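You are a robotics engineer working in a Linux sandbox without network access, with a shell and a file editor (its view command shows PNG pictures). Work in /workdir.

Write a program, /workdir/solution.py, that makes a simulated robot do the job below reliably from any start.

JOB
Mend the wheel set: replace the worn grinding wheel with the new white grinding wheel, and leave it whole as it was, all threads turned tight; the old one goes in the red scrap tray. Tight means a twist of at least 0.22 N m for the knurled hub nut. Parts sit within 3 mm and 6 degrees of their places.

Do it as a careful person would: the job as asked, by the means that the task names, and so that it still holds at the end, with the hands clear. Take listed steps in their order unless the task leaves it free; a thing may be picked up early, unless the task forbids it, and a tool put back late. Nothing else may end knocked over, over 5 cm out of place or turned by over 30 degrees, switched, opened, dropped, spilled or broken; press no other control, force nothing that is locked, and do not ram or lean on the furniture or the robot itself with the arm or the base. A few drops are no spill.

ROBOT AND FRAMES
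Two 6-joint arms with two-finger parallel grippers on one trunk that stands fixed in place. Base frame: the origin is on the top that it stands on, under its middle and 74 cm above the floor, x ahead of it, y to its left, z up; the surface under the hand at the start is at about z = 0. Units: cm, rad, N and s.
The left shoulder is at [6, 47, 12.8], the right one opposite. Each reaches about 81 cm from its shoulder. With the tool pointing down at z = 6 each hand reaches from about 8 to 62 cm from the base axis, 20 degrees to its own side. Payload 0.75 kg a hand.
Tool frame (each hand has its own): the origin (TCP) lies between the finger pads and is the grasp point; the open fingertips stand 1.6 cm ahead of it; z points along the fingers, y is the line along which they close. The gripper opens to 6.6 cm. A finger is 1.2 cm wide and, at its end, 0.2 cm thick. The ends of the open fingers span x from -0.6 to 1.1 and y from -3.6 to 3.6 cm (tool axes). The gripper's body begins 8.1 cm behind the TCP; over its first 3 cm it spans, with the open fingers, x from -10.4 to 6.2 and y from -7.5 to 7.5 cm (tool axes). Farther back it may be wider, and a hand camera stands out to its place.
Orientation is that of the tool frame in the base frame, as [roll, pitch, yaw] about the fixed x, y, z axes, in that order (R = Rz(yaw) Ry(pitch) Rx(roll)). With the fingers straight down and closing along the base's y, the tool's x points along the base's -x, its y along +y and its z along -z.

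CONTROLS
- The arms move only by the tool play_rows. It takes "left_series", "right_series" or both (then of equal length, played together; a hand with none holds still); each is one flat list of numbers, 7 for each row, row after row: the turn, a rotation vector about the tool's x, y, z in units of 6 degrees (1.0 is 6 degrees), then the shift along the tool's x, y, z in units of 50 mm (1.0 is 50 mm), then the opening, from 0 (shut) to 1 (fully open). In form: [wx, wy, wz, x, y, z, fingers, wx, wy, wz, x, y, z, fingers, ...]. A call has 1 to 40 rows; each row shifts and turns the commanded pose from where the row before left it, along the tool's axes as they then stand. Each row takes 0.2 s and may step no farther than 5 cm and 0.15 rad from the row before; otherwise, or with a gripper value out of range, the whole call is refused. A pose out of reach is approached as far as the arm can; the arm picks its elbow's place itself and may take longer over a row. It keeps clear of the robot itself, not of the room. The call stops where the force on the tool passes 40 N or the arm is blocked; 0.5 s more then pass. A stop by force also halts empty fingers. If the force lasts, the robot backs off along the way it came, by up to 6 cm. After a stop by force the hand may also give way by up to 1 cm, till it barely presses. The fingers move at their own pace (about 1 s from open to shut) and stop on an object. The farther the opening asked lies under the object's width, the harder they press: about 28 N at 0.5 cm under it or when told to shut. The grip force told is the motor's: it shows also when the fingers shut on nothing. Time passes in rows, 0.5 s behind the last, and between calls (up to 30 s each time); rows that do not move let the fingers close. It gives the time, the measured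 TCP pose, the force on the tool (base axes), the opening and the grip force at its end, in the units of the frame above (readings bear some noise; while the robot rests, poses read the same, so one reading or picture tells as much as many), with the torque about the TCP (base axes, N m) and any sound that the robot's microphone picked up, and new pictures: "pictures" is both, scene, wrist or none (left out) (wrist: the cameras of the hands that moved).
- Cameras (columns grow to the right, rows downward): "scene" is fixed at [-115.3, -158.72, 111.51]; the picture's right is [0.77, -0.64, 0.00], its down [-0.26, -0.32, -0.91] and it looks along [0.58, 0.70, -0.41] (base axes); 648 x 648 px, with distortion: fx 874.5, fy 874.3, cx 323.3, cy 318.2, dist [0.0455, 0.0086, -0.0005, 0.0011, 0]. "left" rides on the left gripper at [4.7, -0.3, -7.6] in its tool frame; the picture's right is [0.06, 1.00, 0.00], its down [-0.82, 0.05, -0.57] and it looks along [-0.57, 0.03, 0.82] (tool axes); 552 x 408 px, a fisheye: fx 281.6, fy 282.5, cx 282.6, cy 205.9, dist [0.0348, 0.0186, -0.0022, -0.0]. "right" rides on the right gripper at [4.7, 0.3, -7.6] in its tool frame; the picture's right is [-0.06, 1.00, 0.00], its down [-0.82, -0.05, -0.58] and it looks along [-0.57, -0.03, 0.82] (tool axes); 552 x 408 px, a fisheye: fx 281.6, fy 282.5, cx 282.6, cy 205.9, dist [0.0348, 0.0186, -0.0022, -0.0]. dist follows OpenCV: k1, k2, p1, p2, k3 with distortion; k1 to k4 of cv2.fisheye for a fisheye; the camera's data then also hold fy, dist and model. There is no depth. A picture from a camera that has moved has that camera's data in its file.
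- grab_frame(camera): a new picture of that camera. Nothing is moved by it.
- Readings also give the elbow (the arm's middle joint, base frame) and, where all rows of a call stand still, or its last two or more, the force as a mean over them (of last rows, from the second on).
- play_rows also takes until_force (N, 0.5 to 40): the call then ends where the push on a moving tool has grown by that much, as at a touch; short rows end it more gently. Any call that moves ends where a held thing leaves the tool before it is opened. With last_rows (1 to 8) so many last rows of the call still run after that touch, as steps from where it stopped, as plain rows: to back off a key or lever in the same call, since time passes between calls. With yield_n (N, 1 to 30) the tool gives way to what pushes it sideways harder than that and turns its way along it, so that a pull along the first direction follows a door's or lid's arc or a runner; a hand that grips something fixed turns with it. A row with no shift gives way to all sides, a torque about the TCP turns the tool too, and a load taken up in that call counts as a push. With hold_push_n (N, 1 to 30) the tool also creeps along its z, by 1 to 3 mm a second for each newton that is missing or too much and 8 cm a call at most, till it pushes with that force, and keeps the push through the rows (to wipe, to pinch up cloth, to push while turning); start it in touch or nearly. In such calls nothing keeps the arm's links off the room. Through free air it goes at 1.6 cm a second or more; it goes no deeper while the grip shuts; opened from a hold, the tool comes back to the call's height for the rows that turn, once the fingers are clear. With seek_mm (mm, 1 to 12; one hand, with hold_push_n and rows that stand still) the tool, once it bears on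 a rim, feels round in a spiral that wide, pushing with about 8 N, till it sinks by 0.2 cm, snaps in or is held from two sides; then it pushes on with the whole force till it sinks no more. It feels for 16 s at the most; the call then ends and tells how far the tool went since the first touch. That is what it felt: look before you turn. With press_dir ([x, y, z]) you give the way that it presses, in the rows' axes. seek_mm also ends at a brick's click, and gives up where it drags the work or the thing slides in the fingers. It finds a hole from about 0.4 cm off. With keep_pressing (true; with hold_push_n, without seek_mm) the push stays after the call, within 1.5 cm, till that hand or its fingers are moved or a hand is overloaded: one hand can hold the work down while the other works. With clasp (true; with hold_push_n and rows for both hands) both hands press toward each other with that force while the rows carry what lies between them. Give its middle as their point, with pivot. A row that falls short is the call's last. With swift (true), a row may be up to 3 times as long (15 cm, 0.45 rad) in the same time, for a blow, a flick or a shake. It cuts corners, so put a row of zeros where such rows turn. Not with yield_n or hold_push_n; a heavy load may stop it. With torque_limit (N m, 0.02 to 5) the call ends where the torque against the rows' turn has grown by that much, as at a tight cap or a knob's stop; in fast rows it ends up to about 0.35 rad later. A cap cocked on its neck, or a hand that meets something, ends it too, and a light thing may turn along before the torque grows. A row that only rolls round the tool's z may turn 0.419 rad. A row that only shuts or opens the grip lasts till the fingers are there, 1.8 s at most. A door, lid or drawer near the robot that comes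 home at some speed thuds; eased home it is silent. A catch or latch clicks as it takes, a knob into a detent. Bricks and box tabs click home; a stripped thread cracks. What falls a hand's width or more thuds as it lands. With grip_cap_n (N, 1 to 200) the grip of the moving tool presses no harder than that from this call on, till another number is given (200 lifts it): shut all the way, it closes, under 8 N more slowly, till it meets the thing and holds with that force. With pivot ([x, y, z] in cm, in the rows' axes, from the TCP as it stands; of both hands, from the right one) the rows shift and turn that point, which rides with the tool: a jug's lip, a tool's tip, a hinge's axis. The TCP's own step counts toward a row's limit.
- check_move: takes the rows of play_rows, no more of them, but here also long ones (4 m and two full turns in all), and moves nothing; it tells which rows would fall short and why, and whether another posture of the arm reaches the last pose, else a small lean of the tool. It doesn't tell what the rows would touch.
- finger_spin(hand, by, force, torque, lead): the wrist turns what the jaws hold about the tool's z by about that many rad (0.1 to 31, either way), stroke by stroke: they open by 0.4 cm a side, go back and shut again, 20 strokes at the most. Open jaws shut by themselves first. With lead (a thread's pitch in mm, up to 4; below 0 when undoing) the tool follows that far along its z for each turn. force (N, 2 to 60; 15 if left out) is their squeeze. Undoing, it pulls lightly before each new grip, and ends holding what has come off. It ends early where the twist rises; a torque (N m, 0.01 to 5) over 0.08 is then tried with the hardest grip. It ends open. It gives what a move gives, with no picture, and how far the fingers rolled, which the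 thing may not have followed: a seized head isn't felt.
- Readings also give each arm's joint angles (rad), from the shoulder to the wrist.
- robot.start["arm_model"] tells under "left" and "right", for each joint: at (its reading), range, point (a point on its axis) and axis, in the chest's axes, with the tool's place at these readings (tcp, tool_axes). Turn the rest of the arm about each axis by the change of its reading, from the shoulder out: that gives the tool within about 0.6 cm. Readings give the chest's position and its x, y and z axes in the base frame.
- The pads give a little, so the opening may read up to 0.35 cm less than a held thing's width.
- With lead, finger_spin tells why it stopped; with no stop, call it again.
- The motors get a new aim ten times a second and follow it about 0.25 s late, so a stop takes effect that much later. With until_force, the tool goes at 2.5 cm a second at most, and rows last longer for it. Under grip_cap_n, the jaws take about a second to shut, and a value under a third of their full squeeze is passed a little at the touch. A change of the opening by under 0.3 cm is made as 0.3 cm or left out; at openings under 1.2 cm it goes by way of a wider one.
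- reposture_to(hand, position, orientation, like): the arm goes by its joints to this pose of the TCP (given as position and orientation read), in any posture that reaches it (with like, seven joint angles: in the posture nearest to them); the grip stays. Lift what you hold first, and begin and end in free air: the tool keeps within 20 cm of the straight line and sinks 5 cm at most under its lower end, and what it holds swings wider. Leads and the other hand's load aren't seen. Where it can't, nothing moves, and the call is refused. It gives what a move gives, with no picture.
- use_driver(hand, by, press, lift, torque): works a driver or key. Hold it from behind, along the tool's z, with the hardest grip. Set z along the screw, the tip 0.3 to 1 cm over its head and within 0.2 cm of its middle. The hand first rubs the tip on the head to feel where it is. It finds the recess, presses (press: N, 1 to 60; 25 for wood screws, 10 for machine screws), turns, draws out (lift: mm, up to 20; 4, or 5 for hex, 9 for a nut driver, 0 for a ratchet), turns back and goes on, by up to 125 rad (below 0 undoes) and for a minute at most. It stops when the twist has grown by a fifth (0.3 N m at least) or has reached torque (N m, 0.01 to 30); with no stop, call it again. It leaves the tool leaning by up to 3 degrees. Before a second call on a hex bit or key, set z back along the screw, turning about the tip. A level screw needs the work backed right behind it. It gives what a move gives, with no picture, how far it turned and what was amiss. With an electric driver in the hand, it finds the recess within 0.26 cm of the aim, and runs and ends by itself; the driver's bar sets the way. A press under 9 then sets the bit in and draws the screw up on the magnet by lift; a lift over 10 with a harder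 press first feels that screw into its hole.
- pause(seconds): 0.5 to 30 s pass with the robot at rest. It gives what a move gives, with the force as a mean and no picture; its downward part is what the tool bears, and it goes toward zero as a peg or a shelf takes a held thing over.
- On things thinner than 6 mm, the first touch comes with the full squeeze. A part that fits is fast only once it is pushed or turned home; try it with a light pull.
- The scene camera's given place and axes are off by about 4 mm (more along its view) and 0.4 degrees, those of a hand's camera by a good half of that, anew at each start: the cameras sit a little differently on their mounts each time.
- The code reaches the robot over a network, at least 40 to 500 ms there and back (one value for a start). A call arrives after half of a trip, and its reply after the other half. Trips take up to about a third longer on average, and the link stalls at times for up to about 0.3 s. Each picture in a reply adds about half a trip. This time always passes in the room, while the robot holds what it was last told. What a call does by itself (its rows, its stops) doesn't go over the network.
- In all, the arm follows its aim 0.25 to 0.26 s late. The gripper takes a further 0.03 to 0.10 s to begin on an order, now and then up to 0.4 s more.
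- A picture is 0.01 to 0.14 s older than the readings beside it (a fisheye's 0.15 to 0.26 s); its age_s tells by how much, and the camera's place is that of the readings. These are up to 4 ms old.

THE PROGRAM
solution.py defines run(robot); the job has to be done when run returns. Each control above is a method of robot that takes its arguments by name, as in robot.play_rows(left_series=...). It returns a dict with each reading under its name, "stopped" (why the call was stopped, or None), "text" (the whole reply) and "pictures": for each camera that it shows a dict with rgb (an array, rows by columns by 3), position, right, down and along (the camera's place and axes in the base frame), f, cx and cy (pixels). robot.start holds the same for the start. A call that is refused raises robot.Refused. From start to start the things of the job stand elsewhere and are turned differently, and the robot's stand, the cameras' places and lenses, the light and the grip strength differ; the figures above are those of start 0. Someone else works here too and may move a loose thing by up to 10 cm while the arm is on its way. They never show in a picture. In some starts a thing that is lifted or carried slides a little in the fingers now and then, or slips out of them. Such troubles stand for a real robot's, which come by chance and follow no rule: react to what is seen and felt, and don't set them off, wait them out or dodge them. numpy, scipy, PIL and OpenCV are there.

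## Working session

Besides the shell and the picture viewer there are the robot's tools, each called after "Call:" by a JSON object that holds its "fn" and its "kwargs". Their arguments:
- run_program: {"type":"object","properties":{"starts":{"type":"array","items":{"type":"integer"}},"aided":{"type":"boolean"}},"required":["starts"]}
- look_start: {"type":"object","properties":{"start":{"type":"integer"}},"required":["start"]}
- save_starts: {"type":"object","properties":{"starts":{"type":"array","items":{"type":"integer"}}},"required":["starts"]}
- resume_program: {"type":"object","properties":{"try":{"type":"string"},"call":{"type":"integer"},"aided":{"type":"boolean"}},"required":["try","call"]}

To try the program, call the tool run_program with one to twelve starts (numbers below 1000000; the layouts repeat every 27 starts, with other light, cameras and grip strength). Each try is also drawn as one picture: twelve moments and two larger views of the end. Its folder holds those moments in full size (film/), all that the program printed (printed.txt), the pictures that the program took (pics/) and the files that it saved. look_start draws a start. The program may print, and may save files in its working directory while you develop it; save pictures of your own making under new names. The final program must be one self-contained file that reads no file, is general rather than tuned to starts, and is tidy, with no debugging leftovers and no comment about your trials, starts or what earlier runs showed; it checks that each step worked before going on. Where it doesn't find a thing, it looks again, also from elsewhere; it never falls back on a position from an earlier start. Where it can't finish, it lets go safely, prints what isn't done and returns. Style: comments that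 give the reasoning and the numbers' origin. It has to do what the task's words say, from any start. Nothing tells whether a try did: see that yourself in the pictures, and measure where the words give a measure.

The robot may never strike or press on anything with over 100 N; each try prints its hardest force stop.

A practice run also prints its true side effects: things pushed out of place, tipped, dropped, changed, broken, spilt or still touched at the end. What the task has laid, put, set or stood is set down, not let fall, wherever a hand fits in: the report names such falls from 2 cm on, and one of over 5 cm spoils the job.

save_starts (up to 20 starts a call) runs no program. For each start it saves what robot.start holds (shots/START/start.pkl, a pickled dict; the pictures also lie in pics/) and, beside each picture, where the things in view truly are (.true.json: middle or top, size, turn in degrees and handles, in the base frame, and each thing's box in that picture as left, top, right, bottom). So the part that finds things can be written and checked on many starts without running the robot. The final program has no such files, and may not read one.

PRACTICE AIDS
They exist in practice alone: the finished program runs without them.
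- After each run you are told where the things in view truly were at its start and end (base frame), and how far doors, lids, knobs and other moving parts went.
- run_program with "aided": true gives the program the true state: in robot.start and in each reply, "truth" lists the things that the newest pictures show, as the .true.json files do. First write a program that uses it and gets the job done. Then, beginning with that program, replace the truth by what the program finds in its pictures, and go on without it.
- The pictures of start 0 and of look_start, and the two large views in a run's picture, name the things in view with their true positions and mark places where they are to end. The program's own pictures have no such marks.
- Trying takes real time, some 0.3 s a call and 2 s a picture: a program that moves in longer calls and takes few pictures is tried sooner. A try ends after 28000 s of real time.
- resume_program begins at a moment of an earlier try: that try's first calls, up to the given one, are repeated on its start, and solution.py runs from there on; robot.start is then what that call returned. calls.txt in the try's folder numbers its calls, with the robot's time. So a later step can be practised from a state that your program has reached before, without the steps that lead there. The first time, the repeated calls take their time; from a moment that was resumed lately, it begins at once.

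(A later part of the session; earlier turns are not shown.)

View /tmp/m.png

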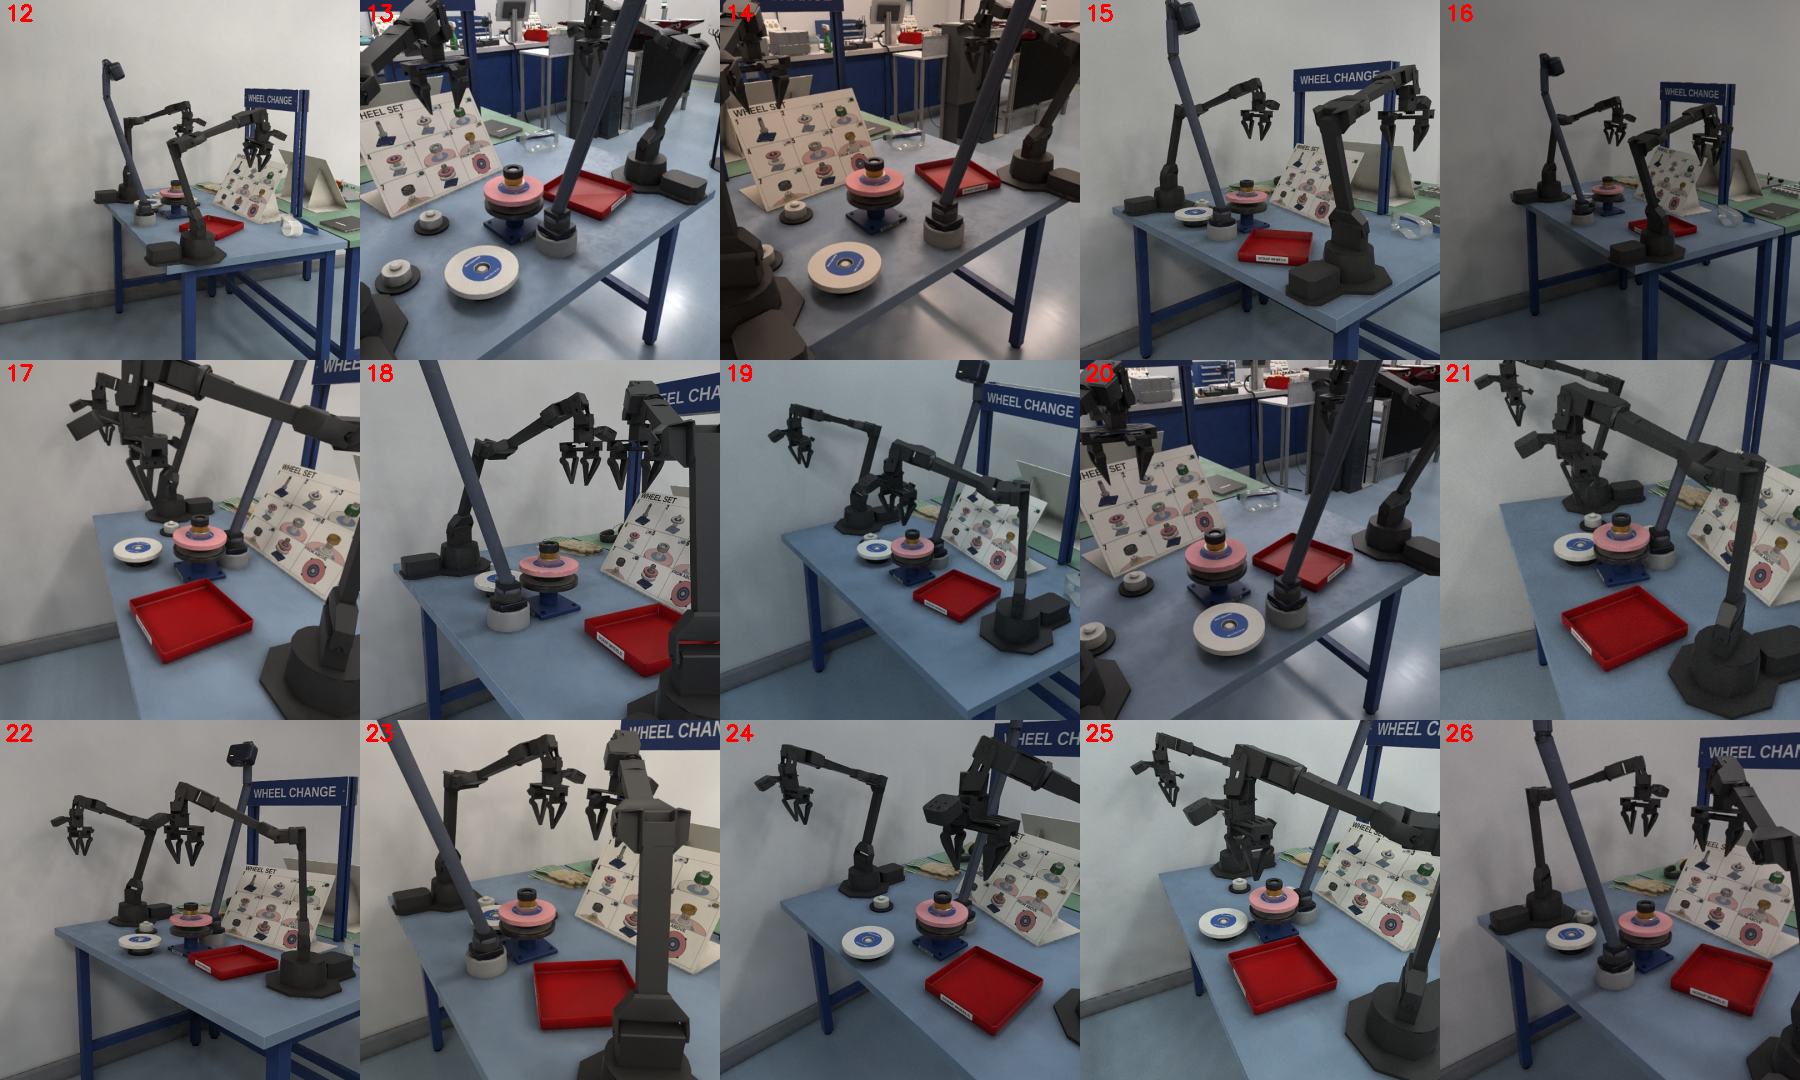

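```bash
mkdir -p /workdir/dev; cd /workdir; cat > dev/base0.py <<'EOF'
import numpy as np, cv2, pickle
from scipy.spatial.transform import Rotation as Rot
np.set_printoptions(precision=2, suppress=True, linewidth=160)
def Rof(o): return Rot.from_euler('xyz', o).as_matrix()
def frame(z, x):
    z=np.array(z,float); z/=np.linalg.norm(z); x=np.array(x,float); x-=z*(x@z); x/=np.linalg.norm(x)
    return np.column_stack([x,np.cross(z,x),z])
class Arm:
    def __init__(s, robot, side):
        s.r=robot; s.side=side; s.take(robot.start); s.cp=s.p.copy(); s.cR=s.R.copy(); s.g=1.0
    def take(s, d):
        s.d=d; s.p=np.array(d[s.side+'_position']); s.R=Rof(d[s.side+'_orientation']); s.F=np.array(d[s.side+'_wrist_force']); s.q=np.array(d[s.side+'_joint angles']); s.w=d[s.side+'_grip_width']
    def rows(s, p, R, g=None, step=3.0, astep=0.12, n=None):
        p=np.array(p,float); R=s.cR if R is None else R
        if g is not None: s.g=g
        rv=Rot.from_matrix(s.cR.T@R).as_rotvec()
        n=n or max(1,int(np.ceil(max(np.linalg.norm(p-s.cp)/step,np.linalg.norm(rv)/astep))))
        out=[]; Rk=s.cR.copy(); dp=(p-s.cp)/n
        for k in range(n):
            out.append(list(rv/n/np.radians(6))+list(Rk.T@dp/5)+[s.g]); Rk=Rk@Rot.from_rotvec(rv/n).as_matrix()
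        s.cp=p; s.cR=R.copy(); return out
    def go(s,p,R=None,g=None,step=3.0,astep=0.12,n=None,say=True,**kw):
        rows=s.rows(p,R,g,step,astep,n)
        for i in range(0,len(rows),40):
            d=s.r.play_rows(**{s.side+'_series':[float(v) for r in rows[i:i+40] for v in r]},**kw); s.take(d)
            if d['stopped']: break
        if say: print(s.side,'cmd',s.cp,'err',s.p-s.cp,'rot',np.degrees(Rot.from_matrix(s.R@s.cR.T).as_rotvec()),'F',s.F,'w',s.w,'q',s.q,d['stopped'],'t',d['time_s'])
        return d
EOF
cat dev/base0.py > solution.py; cat >> solution.py <<'EOF'
def run(robot):
    L=Arm(robot,'left'); R=Arm(robot,'right')
    print(robot.start.keys())
    d=R.go([25,-30,32],pictures='none'); print(d['text']); print(d.keys())
    d=L.go([27,-7,30],frame([0.5,0,-1],[-1,0,0]),pictures='wrist'); print(d['text'])
    d=L.go([36,0,22],frame([0.5,0,-1],[-1,0,0]),pictures='wrist')
    d=L.go([36,-14,22],frame([0.5,0,-1],[-1,0,0]),pictures='wrist')
    d=L.go([34,-14,15],frame([0.3,0,-1],[-1,0,0]),pictures='wrist')
    d=L.go([34,-14,26],frame([0.3,0,-1],[-1,0,0]),pictures='none')
    d=L.go([18,-2.5,26],frame([0,0,-1],[0,1,0]),pictures='wrist')
    d=L.go([18,-2.5,20],frame([0,0,-1],[0,1,0]),pictures='wrist')
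    d=L.go([18,12,20],frame([0,0,-1],[0,1,0]),pictures='wrist')
    d=L.go([18,10,12],frame([0,-0.6,-1],[0,1,0]),pictures='both')
    d=L.go([18,10,24],frame([0,0,-1],[0,1,0]),pictures='none')
    d=L.go([8,20,12],frame([0,0,-1],[0,1,0]),pictures='wrist')
    d=L.go([8,20,22],frame([0,0,-1],[0,1,0]),pictures='none')
    d=L.go([33,15,12],frame([0,0,-1],[0,1,0]),pictures='wrist')
    print(d['truth'])
EOF
```

```text
(no output)
```

Call:
{"fn": "run_program", "kwargs": {"starts": [0], "aided": true}}

```text
start 0: the program ran to its end; ended at 26 s after 14 calls; force stops 0; side effects: none; picture: runs/004_start0/film.png
truly, at the start (base frame, cm): white grinding wheel middle [6.0, 18.5, 4.1], turned -85.0 degrees; pink grinding wheel middle [18.0, -2.5, 11.4], turned -90.0 degrees; steel flange middle [18.0, -2.5, 12.8], turned -90.0 degrees; brass thrust collar middle [18.0, -2.5, 14.4], turned -90.0 degrees; knurled hub nut middle [18.0, -2.5, 16.2], turned -90.0 degrees; worn grinding wheel middle [18.0, -2.5, 7.6], turned -90.0 degrees; scrap top [23.5, -22.7, 0.4], turned -57.0 degrees; wheel rest middle [33.0, 13.5, 2.3], turned -90.0 degrees; red scrap tray middle [23.5, -22.7, 1.5], turned -57.0 degrees; leaflet middle [50.5, -7.2, 13.3], turned -89.0 degrees; wheel rest middle [19.0, 28.5, 2.3], turned -90.0 degrees; wheel rest middle [6.0, 18.5, 2.3], turned -110.0 degrees
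truly, at the end (base frame, cm): white grinding wheel middle [6.0, 18.5, 4.1], turned -85.0 degrees; green wheel spacer middle [18.0, -2.5, 9.5], turned -90.0 degrees; pink grinding wheel middle [18.0, -2.5, 11.4], turned -90.0 degrees; steel flange middle [18.0, -2.5, 12.8], turned -90.0 degrees; brass thrust collar middle [18.0, -2.5, 14.4], turned -90.0 degrees; knurled hub nut middle [18.0, -2.5, 16.2], turned -90.0 degrees; worn grinding wheel middle [18.0, -2.5, 7.6], turned -90.0 degrees; scrap top [23.5, -22.7, 0.4], turned -57.0 degrees; wheel rest middle [33.0, 13.5, 2.3], turned -90.0 degrees; wheel rest middle [19.0, 28.5, 2.3], turned -90.0 degrees; wheel rest middle [6.0, 18.5, 2.3], turned -110.0 degrees; red scrap tray middle [23.5, -22.7, 1.5], turned -57.0 degrees; work gloves middle [58.3, 40.3, 1.3], turned -78.0 degrees; leaflet middle [50.5, -7.2, 13.3], turned -89.0 degrees; safety goggles middle [58.0, -46.5, 3.7], turned -110.0 degrees
23  0.63] F [-2.6  3.1 -5.2] w 6.6 q [ 1.21 -0.55  0.    2.31  0.27  1.51 -0.38] stopped in row 7 (left hand): the arm was blocked (upper arm on something outside); the commanded pose is now the measured one t 21.5
left cmd [ 8. 20. 22.] err [1.62 9.83 4.79] rot [ 0.6  17.05  0.63] F [-3.7  4.3 -6.8] w 6.6 q [ 1.07 -0.53  0.    1.96  0.27  1.85 -0.43] None t 23.1
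left cmd [33. 15. 12.] err [-2.68 10.05 -2.26] rot [ 0.93 17.51  0.74] F [-7.5  4.9  0. ] w 6.6 q [ 0.63  0.15  0.    1.86  0.17  1.39 -0.98] None t 25.7
[{'name': 'white grinding wheel', 'centre': [6.0, 18.5, 4.1], 'size': [15.0, 15.0, 1.3], 'yaw': -85.0, 'tilt': 0, 'foot_top_z': [3.4, 4.7]}, {'name': 'green wheel spacer', 'centre': [18.0, -2.5, 9.5], 'size': [5.8, 5.8, 2.5], 'yaw': -90.0, 'tilt': 0, 'foot_top_z': [8.2, 10.7]}, {'name': 'pink grinding wheel', 'centre': [18.0, -2.5, 11.4], 'size': [15.0, 15.0, 1.3], 'yaw': -90.0, 'tilt': 0, 'foot_top_z': [10.7, 12.0]}, {'name': 'steel flange', 'centre': [18.0, -2.5, 12.8], 'size': [5.8, 5.8, 1.6], 'yaw': -90.0, 'tilt': 0, 'foot_top_z': [12.0, 13.6]}, {'name': 'brass thrust collar', 'centre': [18.0, -2.5, 14.4], 'size': [4.5, 4.5, 1.5], 'yaw': -90.0, 'tilt': 0, 'foot_top_z': [13.6, 15.1]}, {'name': 'knurled hub nut', 'centre': [18.0, -2.5, 16.2], 'size': [5.0, 5.0, 2.0], 'yaw': -90.0, 'tilt': 0, 'foot_top_z': [15.2, 17.2]}, {'name': 'worn grinding wheel', 'centre': [18.0, -2.5, 7.6], 'size': [15.0, 15.0, 1.3], 'yaw': -90.0, 'tilt': 0, 'foot_top_z': [6.9, 8.2]}, {'name': 'scrap', 'top': [23.5, -22.7, 0.4], 'size': [19.4, 21.4], 'yaw': -57.0}, {'name': 'wheel rest', 'centre': [33.0, 13.5, 2.3], 'size': [9.0, 9.0, 4.5], 'yaw': -90.0, 'tilt': 0, 'foot_top_z': [0.0, 4.5]}, {'name': 'wheel rest', 'centre': [19.0, 28.5, 2.3], 'size': [9.0, 9.0, 4.5], 'yaw': -90.0, 'tilt': 0, 'foot_top_z': [0.0, 4.5]}, {'name': 'wheel rest', 'centre': [6.0, 18.5, 2.3], 'size': [9.0, 9.0, 4.5], 'yaw': -110.0, 'tilt': 0, 'foot_top_z': [0.0, 4.5]}, {'name': 'red scrap tray', 'centre': [23.5, -22.7, 1.5], 'size': [20.0, 22.0, 3.0], 'yaw': -57.0, 'tilt': 0, 'foot_top_z': [0.0, 3.0]}, {'name': 'work gloves', 'centre': [58.3, 40.3, 1.3], 'size': [27.0,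 16.1, 2.6], 'yaw': -78.0, 'tilt': 0, 'foot_top_z': [0.0, 2.6]}, {'name': 'leaflet', 'centre': [50.5, -7.2, 13.3], 'size': [42.0, 19.3, 26.5], 'yaw': -89.0, 'tilt': 0, 'foot_top_z': [0.0, 26.5]}, {'name': 'safety goggles', 'centre': [58.0, -46.5, 3.7], 'size': [16.4, 15.9, 7.6], 'yaw': -110.0, 'tilt': 1, 'foot_top_z': [-0.1, 7.6]}]
```

```bash
cd /workdir; cut -c1-330 runs/004_start0/printed.txt | head -60; ls runs/004_start0 runs/004_start0/pics runs/004_start0/film| grep -v json | tr '\n' ' '; cat runs/004_start0/calls.txt | cut -c1-200
cat > dev/mont.py <<'EOF'
import sys,cv2,numpy as np
def mont(files,cols,out='/tmp/m.png',scale=1.0):
    ims=[cv2.imread(f) if isinstance(f,str) else f for f in files]
    ims=[cv2.resize(i,None,fx=scale,fy=scale,interpolation=cv2.INTER_AREA if scale<1 else cv2.INTER_CUBIC) for i in ims]
    h=max(i.shape[0] for i in ims); w=max(i.shape[1] for i in ims)
    rows=(len(ims)+cols-1)//cols; M=np.zeros((rows*h,cols*w,3),np.uint8)
    for k,i in enumerate(ims):
        if isinstance(files[k],str): cv2.putText(i,files[k].split('/')[-1][:-4],(4,14),0,0.5,(0,255,255),1)
        M[k//cols*h:k//cols*h+i.shape[0],k%cols*w:k%cols*w+i.shape[1]]=i
    cv2.imwrite(out,M)
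if __name__=='__main__': mont(sys.argv[3:],int(sys.argv[1]),scale=float(sys.argv[2]))
EOF
python3 dev/mont.py 3 1 $(ls runs/004_start0/pics/*left.png | tail -n +2)
```

```text
dict_keys(['stopped', 'text', 'time_s', 'left_position', 'left_orientation', 'left_wrist_force', 'left_moment', 'left_grip_width', 'left_grip_force', 'left_joint angles', 'left_elbow', 'right_position', 'right_orientation', 'right_wrist_force', 'right_moment', 'right_grip_width', 'right_grip_force', 'right_joint angles', 'right_
right cmd [ 25. -30.  32.] err [ 0.12  0.37 -0.12] rot [-0.06  0.34  0.06] F [5.8 6.3 7.2] w 6.6 q [ 0.74 -0.28  0.    1.56 -0.    1.88  0.74] None t 1.8
time_s: 1.8
left_position: [27.42, 9.7, 32.18]
left_orientation: [3.129, -0.005, 3.141]
left_wrist_force: [-2.1, 4.6, -3.7]
left_moment: [-0.11, -0.13, 0.04]
left_grip_width: 6.6
left_grip_force: 0.0
left_joint angles: [1.051, 0.375, 0.0, 0.723, 0.0, 2.056, 1.049]
left_elbow: [14.2, 32.59, 38.49]
right_position: [25.12, -29.63, 31.88]
right_orientation: [-3.13, -0.011, -3.14]
right_wrist_force: [5.8, 6.3, 7.2]
right_moment: [-0.08, 0.1, -0.05]
right_grip_width: 6.6
right_grip_force: 0.0
right_joint angles: [0.738, -0.281, 0.0, 1.562, -0.002, 1.878, 0.737]
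right_elbow: [4.11, -48.68, 43.31]
right joints allow a turn about the tool's z of: [2.269, -3.665]
chest position: [0.01, -0.01, 12.81]
chest axes: [[1.0, 0.0, 0.0], [0.0, 1.0, 0.0], [0.0, 0.0, 1.0]]
dict_keys(['stopped', 'text', 'time_s', 'left_position', 'left_orientation', 'left_wrist_force', 'left_moment', 'left_grip_width', 'left_grip_force', 'left_joint angles', 'left_elbow', 'right_position', 'right_orientation', 'right_wrist_force', 'right_moment', 'right_grip_width', 'right_grip_force', 'right_joint angles', 'right_
left cmd [27. -7. 30.] err [ 0.13 10.84  1.93] rot [-0.58 16.77 -0.16] F [-0.3  3.8  1.8] w 6.6 q [ 1.18  0.65  0.    0.26 -0.18  2.15  1.07] None t 3.0
time_s: 3.0
left_position: [27.13, 3.84, 31.93]
left_orientation: [-3.131, 0.171, -3.141]
left_wrist_force: [-0.3, 3.8, 1.8]
left_moment: [0.19, 0.14, -0.06]
left_grip_width: 6.6
left_grip_force: 0.1
left_joint angles: [1.18, 0.648, 0.0, 0.262, -0.183, 2.15, 1.072]
left_elbow: [14.7, 25.91, 33.2]
left hand out of reach, approached as far as the arm can: row 3 (row 3: joint 5 at its end (1 is at the shoulder); short by 2.4 cm and 0.07 rad)
right_position: [25.15, -29.87, 31.86]
right_orientation: [-3.13, -0.012, 3.141]
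right_wrist_force: [5.4, 5.5, 7.2]
right_moment: [-0.27, 0.12, -0.01]
right_grip_width: 6.6
right_grip_force: 0.1
right_joint angles: [0.731, -0.284, 0.0, 1.567, 0.0, 1.876, 0.73]
right_elbow: [4.0, -48.8, 43.29]
left joints allow a turn about the tool's z of: [4.014, -1.92]
chest position: [0.01, -0.01, 12.81]
chest axes: [[1.0, 0.0, 0.0], [0.0, 1.0, 0.0], [0.0, 0.0, 1.0]]
left cmd [36.  0. 22.] err [-2.6 10.6 -1.8] rot [ 1.25 17.85  0.3 ] F [  8.  -12.4   4.1] w 6.6 q [ 0.99  0.29  0.    1.28 -0.14  1.51  0.99] None t 4.9
left cmd [ 36. -14.  22.] err [-2.52 13.15 -1.26] rot [ 0.59 17.34  0.1 ] F [ 3.  -4.7  3. ] w 6.6 q [ 1.1   0.86  0.    0.28 -0.16  1.94  1.04] None t 6.8
left cmd [ 34. -14.  15.] err [-4.35 13.3  -1.62] rot [ 1.97 17.5   0.25] F [  8.8 -16.6   3.7] w 6.6 q [ 1.11  0.71  0.    0.81 -0.    1.66  1.11] None t 8.2
left cmd [ 34. -14.  26.] err [-3.06 13.15 -6.33] rot [ 0.63 17.1   0.3 ] F [ 0.9 -3.2  0.8] w 6.6 q [1.09 0.88 0.   0.27 0.   2.   1.09] None t 9.5
left cmd [18.  -2.5 26. ] err [-1.99 12.92 -2.  ] rot [ 1.09 16.83  0.87] F [  4.3 -11.8   3.8] w 6.6 q [ 1.17  0.14  0.    1.38  0.27  1.75 -0.36] None t 13.0
left cmd [18.  -2.5 20. ] err [-3.72 13.18 -1.64] rot [ 1.42 16.88  0.63] F [  4.2 -10.6   2.4] w 6.6 q [ 1.21  0.13  0.    1.59  0.27  1.56 -0.38] None t 14.1
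left cmd [18. 12. 20.] err [-3.83 12.77 -1.07] rot [ 0.26 16.82  0.22] F [ 4.1 -6.7  1.4] w 6.6 q [ 1.01 -0.3   0.    2.05  0.24  1.56 -0.58] None t 15.8
left cmd [18. 10. 12.] err [-6.36 13.18 -0.7 ] rot [ 0.62 17.11 -0.17] F [ 5.4 -6.8  1.4] w 6.6 q [ 0.91 -0.49  0.    2.56  0.7   0.92 -0.97] None t 17.7
left cmd [18. 10. 24.] err [-3.03 13.72 -1.21] rot [-0.64 16.94  0.03] F [-2.5  6.7 -5.3] w 6.6 q [ 1.   -0.28  0.    1.9   0.26  1.67 -0.56] None t 19.5
left cmd [ 8. 20. 12.] err [-1.27  9.78  4.88] rot [ 1.01 17.23  0.63] F [-2.6  3.1 -5.2] w 6.6 q [ 1.21 -0.55  0.    2.31  0.27  1.51 -0.38] stopped in row 7 (left hand): the arm was blocked (upper arm on something outside); the commanded pose is now the measured one t 21.5
left cmd [ 8. 20. 22.] err [1.62 9.83 4.79] rot [ 0.6  17.05  0.63] F [-3.7  4.3 -6.8] w 6.6 q [ 1.07 -0.53  0.    1.96  0.27  1.85 -0.43] None t 23.1
left cmd [33. 15. 12.] err [-2.68 10.05 -2.26] rot [ 0.93 17.51  0.74] F [-7.5  4.9  0. ] w 6.6 q [ 0.63  0.15  0.    1.86  0.17  1.39 -0.98] None t 25.7
[{'name': 'white grinding wheel', 'centre': [6.0, 18.5, 4.1], 'size': [15.0, 15.0, 1.3], 'yaw': -85.0, 'tilt': 0, 'foot_top_z': [3.4, 4.7]}, {'name': 'green wheel spacer', 'centre': [18.0, -2.5, 9.5], 'size': [5.8, 5.8, 2.5], 'yaw': -90.0, 'tilt': 0, 'foot_top_z': [8.2, 10.7]}, {'name': 'pink grinding wheel', 'centre': [18.0, -2
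runs/004_start0: calls.txt film film.png pics printed.txt solution.py  runs/004_start0/film: 00_0s.png 01_0s.png 02_7s.png 03_7s.png 04_13s.png 05_13s.png 06_18s.png 07_18s.png 08_23s.png 09_23s.png 10_26s.png 11_26s.png  runs/004_start0/pics: 000_left.png 000_right.png 000_scene.png 002_left.png 003_left.png 004_left.png 006_left.png 008_left.png 010_left.png 011_left.png 012_left.png 012_scene.png 014_left.png 017_left.png 1 1.8 s play_rows
2 3.0 s play_rows
3 4.9 s play_rows
4 6.8 s play_rows
5 8.2 s play_rows
6 9.5 s play_rows
7 13.0 s play_rows
8 14.1 s play_rows
9 15.8 s play_rows
10 17.7 s play_rows
11 19.5 s play_rows
12 21.5 s play_rows
13 23.1 s play_rows
14 25.7 s play_rows
```

View /tmp/m.png

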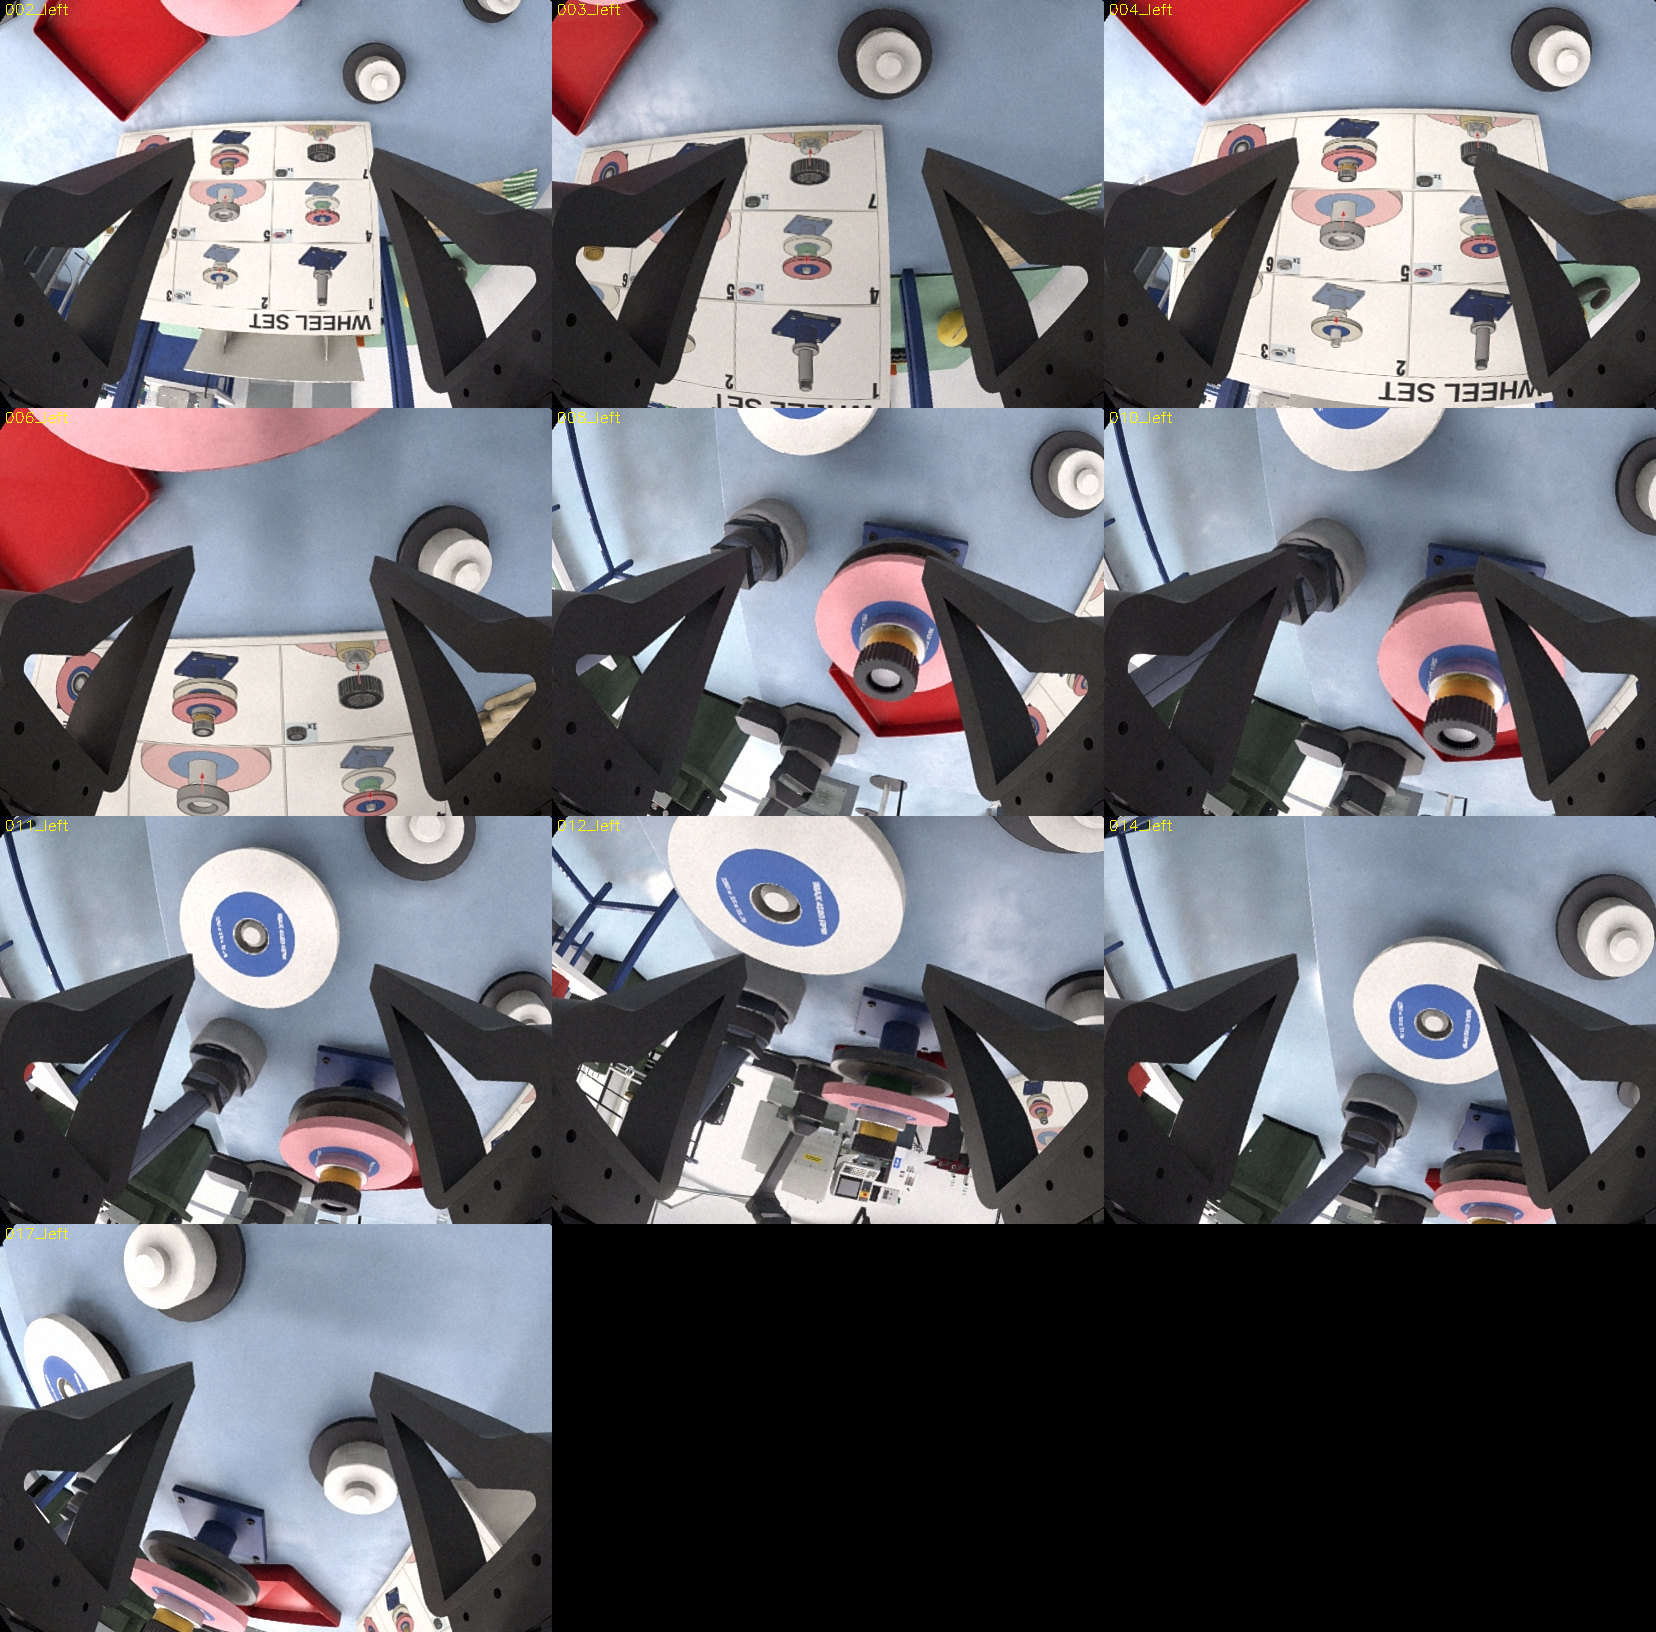

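```bash
cd /workdir; cat > dev/kin.py <<'EOF'
import numpy as np, pickle
from scipy.spatial.transform import Rotation as Rot
np.set_printoptions(precision=2, suppress=True, linewidth=170)
d=pickle.load(open('/workdir/shots/0/start.pkl','rb'))
def fk(m,q,chest=np.array([0,0,12.8])):
    R=np.eye(3); t=np.zeros(3); pts=[]; axs=[]
    for i in range(7):
        p=np.array(m['point'][i]); a=np.array(m['axis'][i])
        pts.append(R@p+t+chest); axs.append(R@a)
        if i==2: continue
        Ri=Rot.from_rotvec(a/np.linalg.norm(a)*(q[i]-m['at'][i])).as_matrix()
        t=t+R@(p-Ri@p); R=R@Ri
    return R@np.array(m['tcp'])+t+chest, R@np.array(m['tool_axes']).T, pts, axs
if __name__=='__main__':
  for s in ['left','right']:
    m=d['arm_model'][s]
    for q in ([0,0,0,0,0,0,0],[0,0,0,1.5708,0,0,0],[0,0,0,1.3739,0,0,0]):
        p,R,pts,axs=fk(m,q); print(s,q,p); print(R); print(np.array(pts)); print(np.array(axs))
EOF
python3 dev/kin.py | head -120 | tr -s ' ' | tr '\n' ' ' | sed 's/left/\nleft/g;s/right/\nright/g'
python3 - <<'EOF'
import cv2,numpy as np
a=cv2.imread('/workdir/runs/004_start0/pics/003_left.png')[::-1,::-1][10:290,200:400]
b=cv2.imread('/workdir/runs/004_start0/pics/004_left.png')[::-1,::-1][10:290,140:440]
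c=cv2.imread('/workdir/runs/004_start0/pics/006_left.png')[::-1,::-1][0:280,150:420]
cv2.imwrite('/tmp/m.png',cv2.resize(np.hstack([a,b,c]),None,fx=2.4,fy=2.4,interpolation=cv2.INTER_CUBIC))
EOF
```

```text
left [0, 0, 0, 0, 0, 0, 0] [11.94 47. 92.79] [[ 1. 0. -0.]  [-0. 1. -0.]  [ 0. 0. 1.]] [[ 6. 47. 8. ]  [ 6. 47. 12.8 ]  [ 6. 47. 12.8 ]  [11.95 47. 42.8 ]  [11.95 47.01 62.8 ]  [11.95 47. 72.81]  [11.95 47. 83.29]] [[ 0. 0. -1.]  [ 0. 1. 0.]  [ 0. 0. 0.]  [ 0. 1. 0.]  [ 0. -0. -1.]  [ 0. 1. -0.]  [-0. 0. -1.]] 
left [0, 0, 0, 1.5708, 0, 0, 0] [61.94 47. 42.82] [[ 0. 0. 1.]  [-0. 1. -0.]  [-1. -0. 0.]] [[ 6. 47. 8. ]  [ 6. 47. 12.8 ]  [ 6. 47. 12.8 ]  [11.95 47. 42.8 ]  [31.95 47.01 42.8 ]  [41.96 47. 42.81]  [52.44 47. 42.8 ]] [[ 0. 0. -1.]  [ 0. 1. 0.]  [ 0. 0. 0.]  [ 0. 1. 0.]  [-1. 0. -0.]  [ 0. 1. -0.]  [-1. 0. 0.]] 
left [0, 0, 0, 1.3739, 0, 0, 0] [60.97 47. 52.6 ] [[ 0.2 0. 0.98]  [-0. 1. -0. ]  [-0.98 -0. 0.2 ]] [[ 6. 47. 8. ]  [ 6. 47. 12.8 ]  [ 6. 47. 12.8 ]  [11.95 47. 42.8 ]  [31.56 47.01 46.72]  [41.38 47. 48.68]  [51.66 47. 50.73]] [[ 0. 0. -1. ]  [ 0. 1. 0. ]  [ 0. 0. 0. ]  [ 0. 1. 0. ]  [-0.98 0. -0.2 ]  [ 0. 1. -0. ]  [-0.98 0. -0.2 ]] 
right [0, 0, 0, 0, 0, 0, 0] [ 11.96 -47. 92.77] [[ 1. -0. -0.]  [ 0. 1. 0.]  [ 0. -0. 1.]] [[ 6. -47. 8. ]  [ 6. -47. 12.8 ]  [ 6. -47. 12.8 ]  [ 11.96 -47. 42.81]  [ 11.96 -47. 62.81]  [ 11.96 -47. 72.8 ]  [ 11.96 -47. 83.27]] [[ 0. 0. 1.]  [-0. 1. 0.]  [ 0. 0. 0.]  [-0. 1. 0.]  [ 0. 0. 1.]  [-0. 1. -0.]  [ 0. 0. 1.]] 
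right [0, 0, 0, 1.5708, 0, 0, 0] [ 61.92 -47. 42.81] [[ 0. -0. 1.]  [ 0. 1. 0.]  [-1. 0. 0.]] [[ 6. -47. 8. ]  [ 6. -47. 12.8 ]  [ 6. -47. 12.8 ]  [ 11.96 -47. 42.81]  [ 31.96 -47. 42.8 ]  [ 41.95 -47. 42.8 ]  [ 52.42 -47. 42.8 ]] [[ 0. 0. 1.]  [-0. 1. 0.]  [ 0. 0. 0.]  [-0. 1. 0.]  [ 1. 0. -0.]  [-0. 1. -0.]  [ 1. 0. -0.]] 
right [0, 0, 0, 1.3739, 0, 0, 0] [ 60.96 -47. 52.58] [[ 0.2 -0. 0.98]  [ 0. 1. 0. ]  [-0.98 0. 0.2 ]] [[ 6. -47. 8. ]  [ 6. -47. 12.8 ]  [ 6. -47. 12.8 ]  [ 11.96 -47. 42.81]  [ 31.57 -47. 46.72]  [ 41.37 -47. 48.67]  [ 51.64 -47. 50.72]] [[ 0. 0. 1. ]  [-0. 1. 0. ]  [ 0. 0. 0. ]  [-0. 1. 0. ]  [ 0.98 0. 0.2 ]  [-0. 1. -0. ]  [ 0.98 0. 0.2 ]] 
```

View /tmp/m.png

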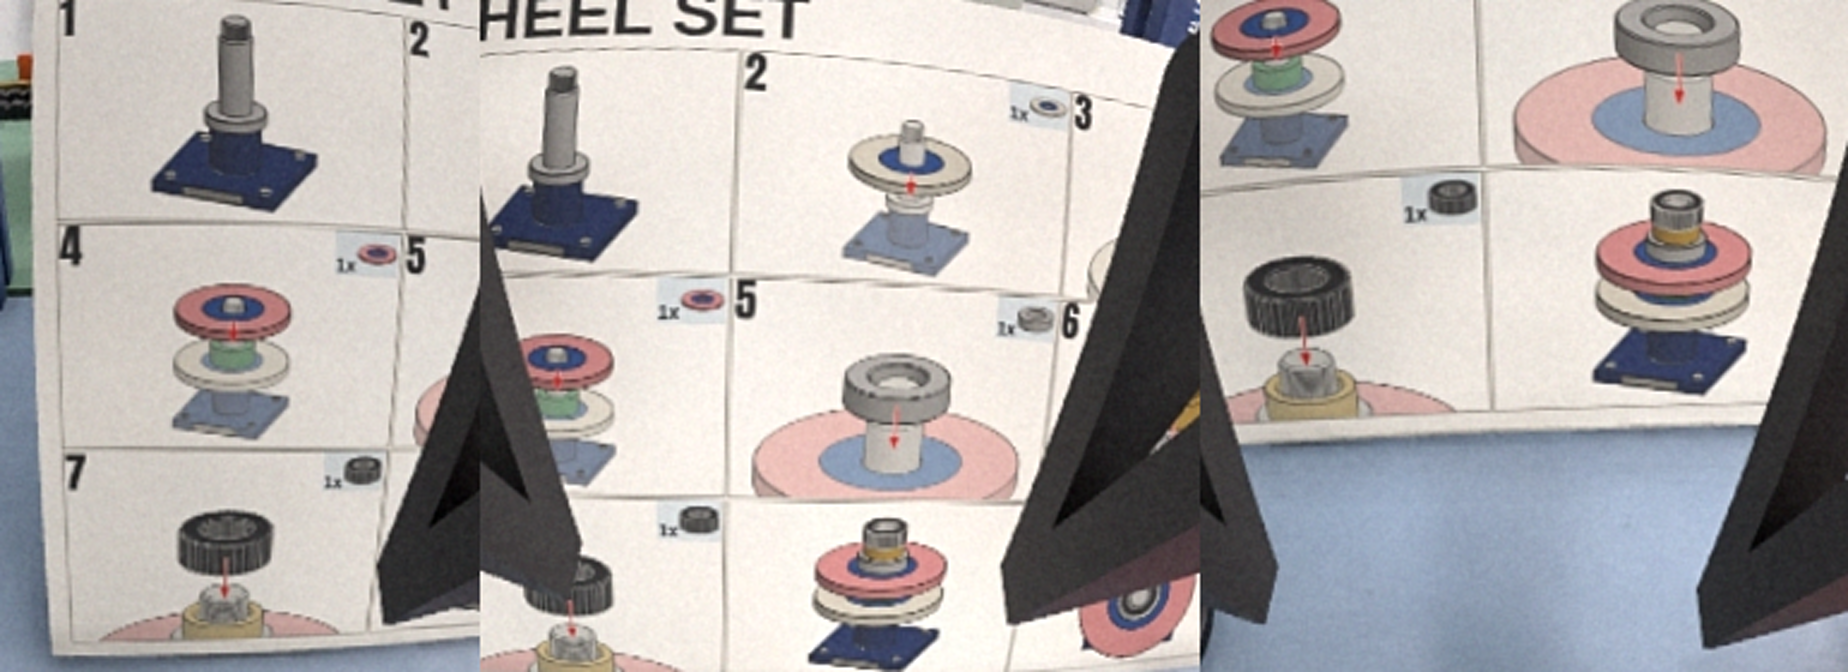

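```bash
cd /workdir; cat > dev/base1.py <<'EOF'
import numpy as np, cv2, pickle
from scipy.spatial.transform import Rotation as Rot
np.set_printoptions(precision=2, suppress=True, linewidth=160)
def Rof(o): return Rot.from_euler('xyz', o).as_matrix()
def Rz(a): c,s=np.cos(a),np.sin(a); return np.array([[c,-s,0],[s,c,0],[0,0,1]])
def Ry(a): c,s=np.cos(a),np.sin(a); return np.array([[c,0,s],[0,1,0],[-s,0,c]])
def frame(z, x):
    z=np.array(z,float); z/=np.linalg.norm(z); x=np.array(x,float); x-=z*(x@z); x/=np.linalg.norm(x)
    return np.column_stack([x,np.cross(z,x),z])
LO=np.array([-3.054,-1.815,0.035,-3.054,-1.8326,-3.054]); HI=np.array([3.054,1.2217,3.1067,3.054,2.199,3.054])
def fk(side,q):
    s=-1 if side=='left' else 1; Sh=np.array([6,-47*s,12.8])
    A=Rz(s*q[0])@Ry(q[1]); E=Sh+A@[5.95,0,30]; B=A@Ry(q[2]); W=E+B@[0,0,30]; R=B@Rz(s*q[3])@Ry(q[4])@Rz(s*q[5])
    return W+R[:,2]*19.98,R,E,W
def ik(side,p,R):
    s=-1 if side=='left' else 1; Sh=np.array([6,-47*s,12.8]); d=p-19.98*R[:,2]-Sh
    psi=np.arctan2(d[1],d[0]); r=np.hypot(d[0],d[1]); D=np.hypot(r,d[2]); L1=np.hypot(5.95,30)
    if D>L1+30-0.1: return []
    be=np.arctan2(r,d[2]); a1=be-np.arccos((L1*L1+D*D-900)/(2*L1*D)); a2=be+np.arccos((900+D*D-L1*L1)/(60*D))
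    q2=a1-np.arctan2(5.95,30); M=(Rz(psi)@Ry(a2)).T@R
    a=np.arctan2(M[1,2],M[0,2]); b=np.arccos(np.clip(M[2,2],-1,1)); c=np.arctan2(M[2,1],-M[2,0]); w=lambda t:(t+np.pi)%(2*np.pi)-np.pi
    out=[np.array([s*psi,q2,a2-q2,w(s*aa),bb,w(s*cc)]) for aa,bb,cc in((a,b,c),(a+np.pi,-b,c+np.pi))]
    return [q for q in out if (q>LO+.05).all() and (q<HI-.05).all()]
class Arm:
    def __init__(s, robot, side):
        s.r=robot; s.side=side; s.take(robot.start); s.cp=s.p.copy(); s.cR=s.R.copy(); s.g=1.0
    def take(s, d):
        s.d=d; s.p=np.array(d[s.side+'_position']); s.R=Rof(d[s.side+'_orientation']); s.F=np.array(d[s.side+'_wrist_force']); s.q=np.delete(d[s.side+'_joint angles'],2); s.w=d[s.side+'_grip_width']
        if d['stopped'] and 'commanded pose is now the measured' in d['stopped']: s.cp=s.p.copy(); s.cR=s.R.copy()
    def rows(s, p, R, g=None, step=3.0, astep=0.12, n=None):
        p=np.array(p,float); R=s.cR if R is None else R
        if g is not None: s.g=g
        rv=Rot.from_matrix(s.cR.T@R).as_rotvec()
        n=n or max(1,int(np.ceil(max(np.linalg.norm(p-s.cp)/step,np.linalg.norm(rv)/astep))))
        out=[]; Rk=s.cR.copy(); dp=(p-s.cp)/n
        for k in range(n):
            out.append(list(rv/n/np.radians(6))+list(Rk.T@dp/5)+[s.g]); Rk=Rk@Rot.from_rotvec(rv/n).as_matrix()
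        s.cp=p; s.cR=R.copy(); return out
    def say(s,tag=''):
        print(tag,s.side,'cmd',s.cp,'err',s.p-s.cp,'rot',np.degrees(Rot.from_matrix(s.R@s.cR.T).as_rotvec()),'F',s.F,'w',s.w,'q',s.q,s.d['stopped'],'t',s.d['time_s'],[l for l in s.d['text'].split('\n') if 'reach' in l or 'sound' in l])
    def go(s,p,R=None,g=None,step=3.0,astep=0.12,n=None,say=True,**kw):
        rows=s.rows(p,R,g,step,astep,n)
        for i in range(0,len(rows),40):
            d=s.r.play_rows(**{s.side+'_series':[float(v) for r in rows[i:i+40] for v in r]},**kw); s.take(d)
            if d['stopped']: break
        if say: s.say()
        return d
    def jump(s,p,R,say=True):
        p=np.array(p,float); qs=ik(s.side,p,R)
        if not qs: print('no ik',p); return None
        q=min(qs,key=lambda q:np.abs(q-s.q).sum())
        try: d=s.r.reposture_to(hand=s.side,position=[float(v) for v in p],orientation=[float(v) for v in Rot.from_matrix(R).as_euler('xyz')],like=[float(v) for v in np.insert(q,2,0)])
        except s.r.Refused as e: print('refused',p,q,e); return None
        s.cp=p; s.cR=R.copy(); s.take(d)
        if say: s.say('jump want %s'%q)
        return d
EOF
cat dev/base1.py > solution.py; cat >> solution.py <<'EOF'
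def run(robot):
    L=Arm(robot,'left'); R=Arm(robot,'right'); log=[]
    def shot(c='right'):
        d=robot.grab_frame(camera=c); log.append(d)
    # right camera looks horizontally along +y, picture upright
    a=np.radians(35)
    R.jump([25,-14,40],frame([0,np.cos(a),-np.sin(a)],[0,-np.sin(a),-np.cos(a)]))
    L.go([25,6,30],frame([0,0,-1],[-1,0,0])); shot()
    print(robot.check_move(left_series=[0,0,0,0,0,0,1]))
    L.go([25,6,30],frame([0,0,-1],[0,1,0])); shot()
    L.go([25,6,30],None,g=0.2,n=5); shot()
    L.go([25,6,30],frame([0,0,-1],[-1,0,0]),g=0.2);
    L.go([25,10,30],frame([0,0,-1],[0,-1,0]),g=0.2); shot()
    L.go([25,10,30],None,g=1,n=5); shot()
    shot('scene')
    print(log[-1].keys(), log[-1]['text'])
    pickle.dump(log,open('log.pkl','wb'))
EOF
```

```text
(no output)
```

Call:
{"fn": "run_program", "kwargs": {"starts": [4]}}

```text
start 4: the program ran to its end; ended at 18 s after 14 calls; force stops 0; side effects: none; picture: runs/005_start4/film.png
truly, at the start (base frame, cm): white grinding wheel middle [6.4, 20.6, 4.1], turned -95.0 degrees; pink grinding wheel middle [13.0, 2.5, 11.4], turned -90.0 degrees; steel flange middle [13.0, 2.5, 12.8], turned -90.0 degrees; brass thrust collar middle [13.0, 2.5, 14.4], turned -90.0 degrees; knurled hub nut middle [13.0, 2.5, 16.2], turned -90.0 degrees; worn grinding wheel middle [13.0, 2.5, 7.6], turned -90.0 degrees; scrap top [22.2, -24.9, 0.4], turned -78.0 degrees; leaflet middle [48.9, -5.3, 13.3], turned -83.0 degrees; wheel rest middle [28.0, 18.5, 2.3], turned -90.0 degrees; red scrap tray middle [22.2, -24.9, 1.5], turned -78.0 degrees; wheel rest middle [6.4, 20.6, 2.3], turned -120.0 degrees; wheel rest middle [14.0, 33.5, 2.3], turned -90.0 degrees
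truly, at the end (base frame, cm): white grinding wheel middle [6.4, 20.6, 4.1], turned -95.0 degrees; pink grinding wheel middle [13.0, 2.5, 11.4], turned -90.0 degrees; steel flange middle [13.0, 2.5, 12.8], turned -90.0 degrees; brass thrust collar middle [13.0, 2.5, 14.4], turned -90.0 degrees; knurled hub nut middle [13.0, 2.5, 16.2], turned -90.0 degrees; worn grinding wheel middle [13.0, 2.5, 7.6], turned -90.0 degrees; scrap top [22.2, -24.9, 0.4], turned -78.0 degrees; wheel rest middle [28.0, 18.5, 2.3], turned -90.0 degrees; leaflet middle [48.9, -5.3, 13.3], turned -83.0 degrees; wheel rest middle [6.4, 20.6, 2.3], turned -120.0 degrees; wheel rest middle [14.0, 33.5, 2.3], turned -90.0 degrees; red scrap tray middle [22.2, -24.9, 1.5], turned -78.0 degrees
jump want [ 0.72 -0.31  1.6   0.72  1.2  -0.89] right cmd [ 25. -14.  40.] err [ 0.35  0.42 -1.02] rot [-1.59  1.01 -0.01] F [5.7 5.  6.1] w 6.61 q [ 0.73 -0.29  1.6   0.7   1.21 -0.88] None t 2.2 []
 left cmd [25.  6. 30.] err [0.05 0.38 0.42] rot [ 0.09  0.11 -0.09] F [-5.1 10.9 -6.5] w 6.61 q [1.13 0.42 0.71 0.   2.01 1.13] None t 3.2 []
{'stopped': None, 'text': 'every row is in reach', 'every row is in reach': '', 'pictures': {}}
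 left cmd [25.  6. 30.] err [-0.07  0.01  0.27] rot [-0.29 -0.21  0.53] F [ 2.1 -5.5  5.8] w 6.61 q [ 1.14  0.43  0.71 -0.    2.   -0.42] None t 6.7 []
 left cmd [25.  6. 30.] err [-0.06 -0.02 -0.01] rot [ 0.   -0.09  0.07] F [-3.1  6.6 -5.3] w 1.34 q [ 1.14  0.43  0.72 -0.    1.99 -0.43] None t 8.9 []
 left cmd [25.  6. 30.] err [-0.08  0.09  0.17] rot [ 0.21 -0.12 -0.32] F [-2.1  5.4 -3.1] w 1.34 q [ 1.14  0.43  0.72 -0.    2.    1.13] None t 12.3 []
 left cmd [25. 10. 30.] err [ 0.15 -0.39 -0.76] rot [ 1.09  0.6  -0.46] F [  5.9 -13.6   8.3] w 1.34 q [1.1  0.28 0.99 0.   1.9  2.66] None t 15.7 []
 left cmd [25. 10. 30.] err [ 0.15 -0.37 -0.78] rot [ 1.09  0.72 -0.41] F [ 0.5 -0.8  0.3] w 6.55 q [1.1  0.27 0.99 0.   1.9  2.66] None t 18.3 []
dict_keys(['stopped', 'text', 'taken', 'pictures']) taken
```

```bash
cd /workdir; python3 dev/mont.py 3 1 $(ls runs/005_start4/pics/*right.png | tail -n +2) $(ls runs/005_start4/pics/*scene.png | tail -n 1)
```

```text
(no output)
```

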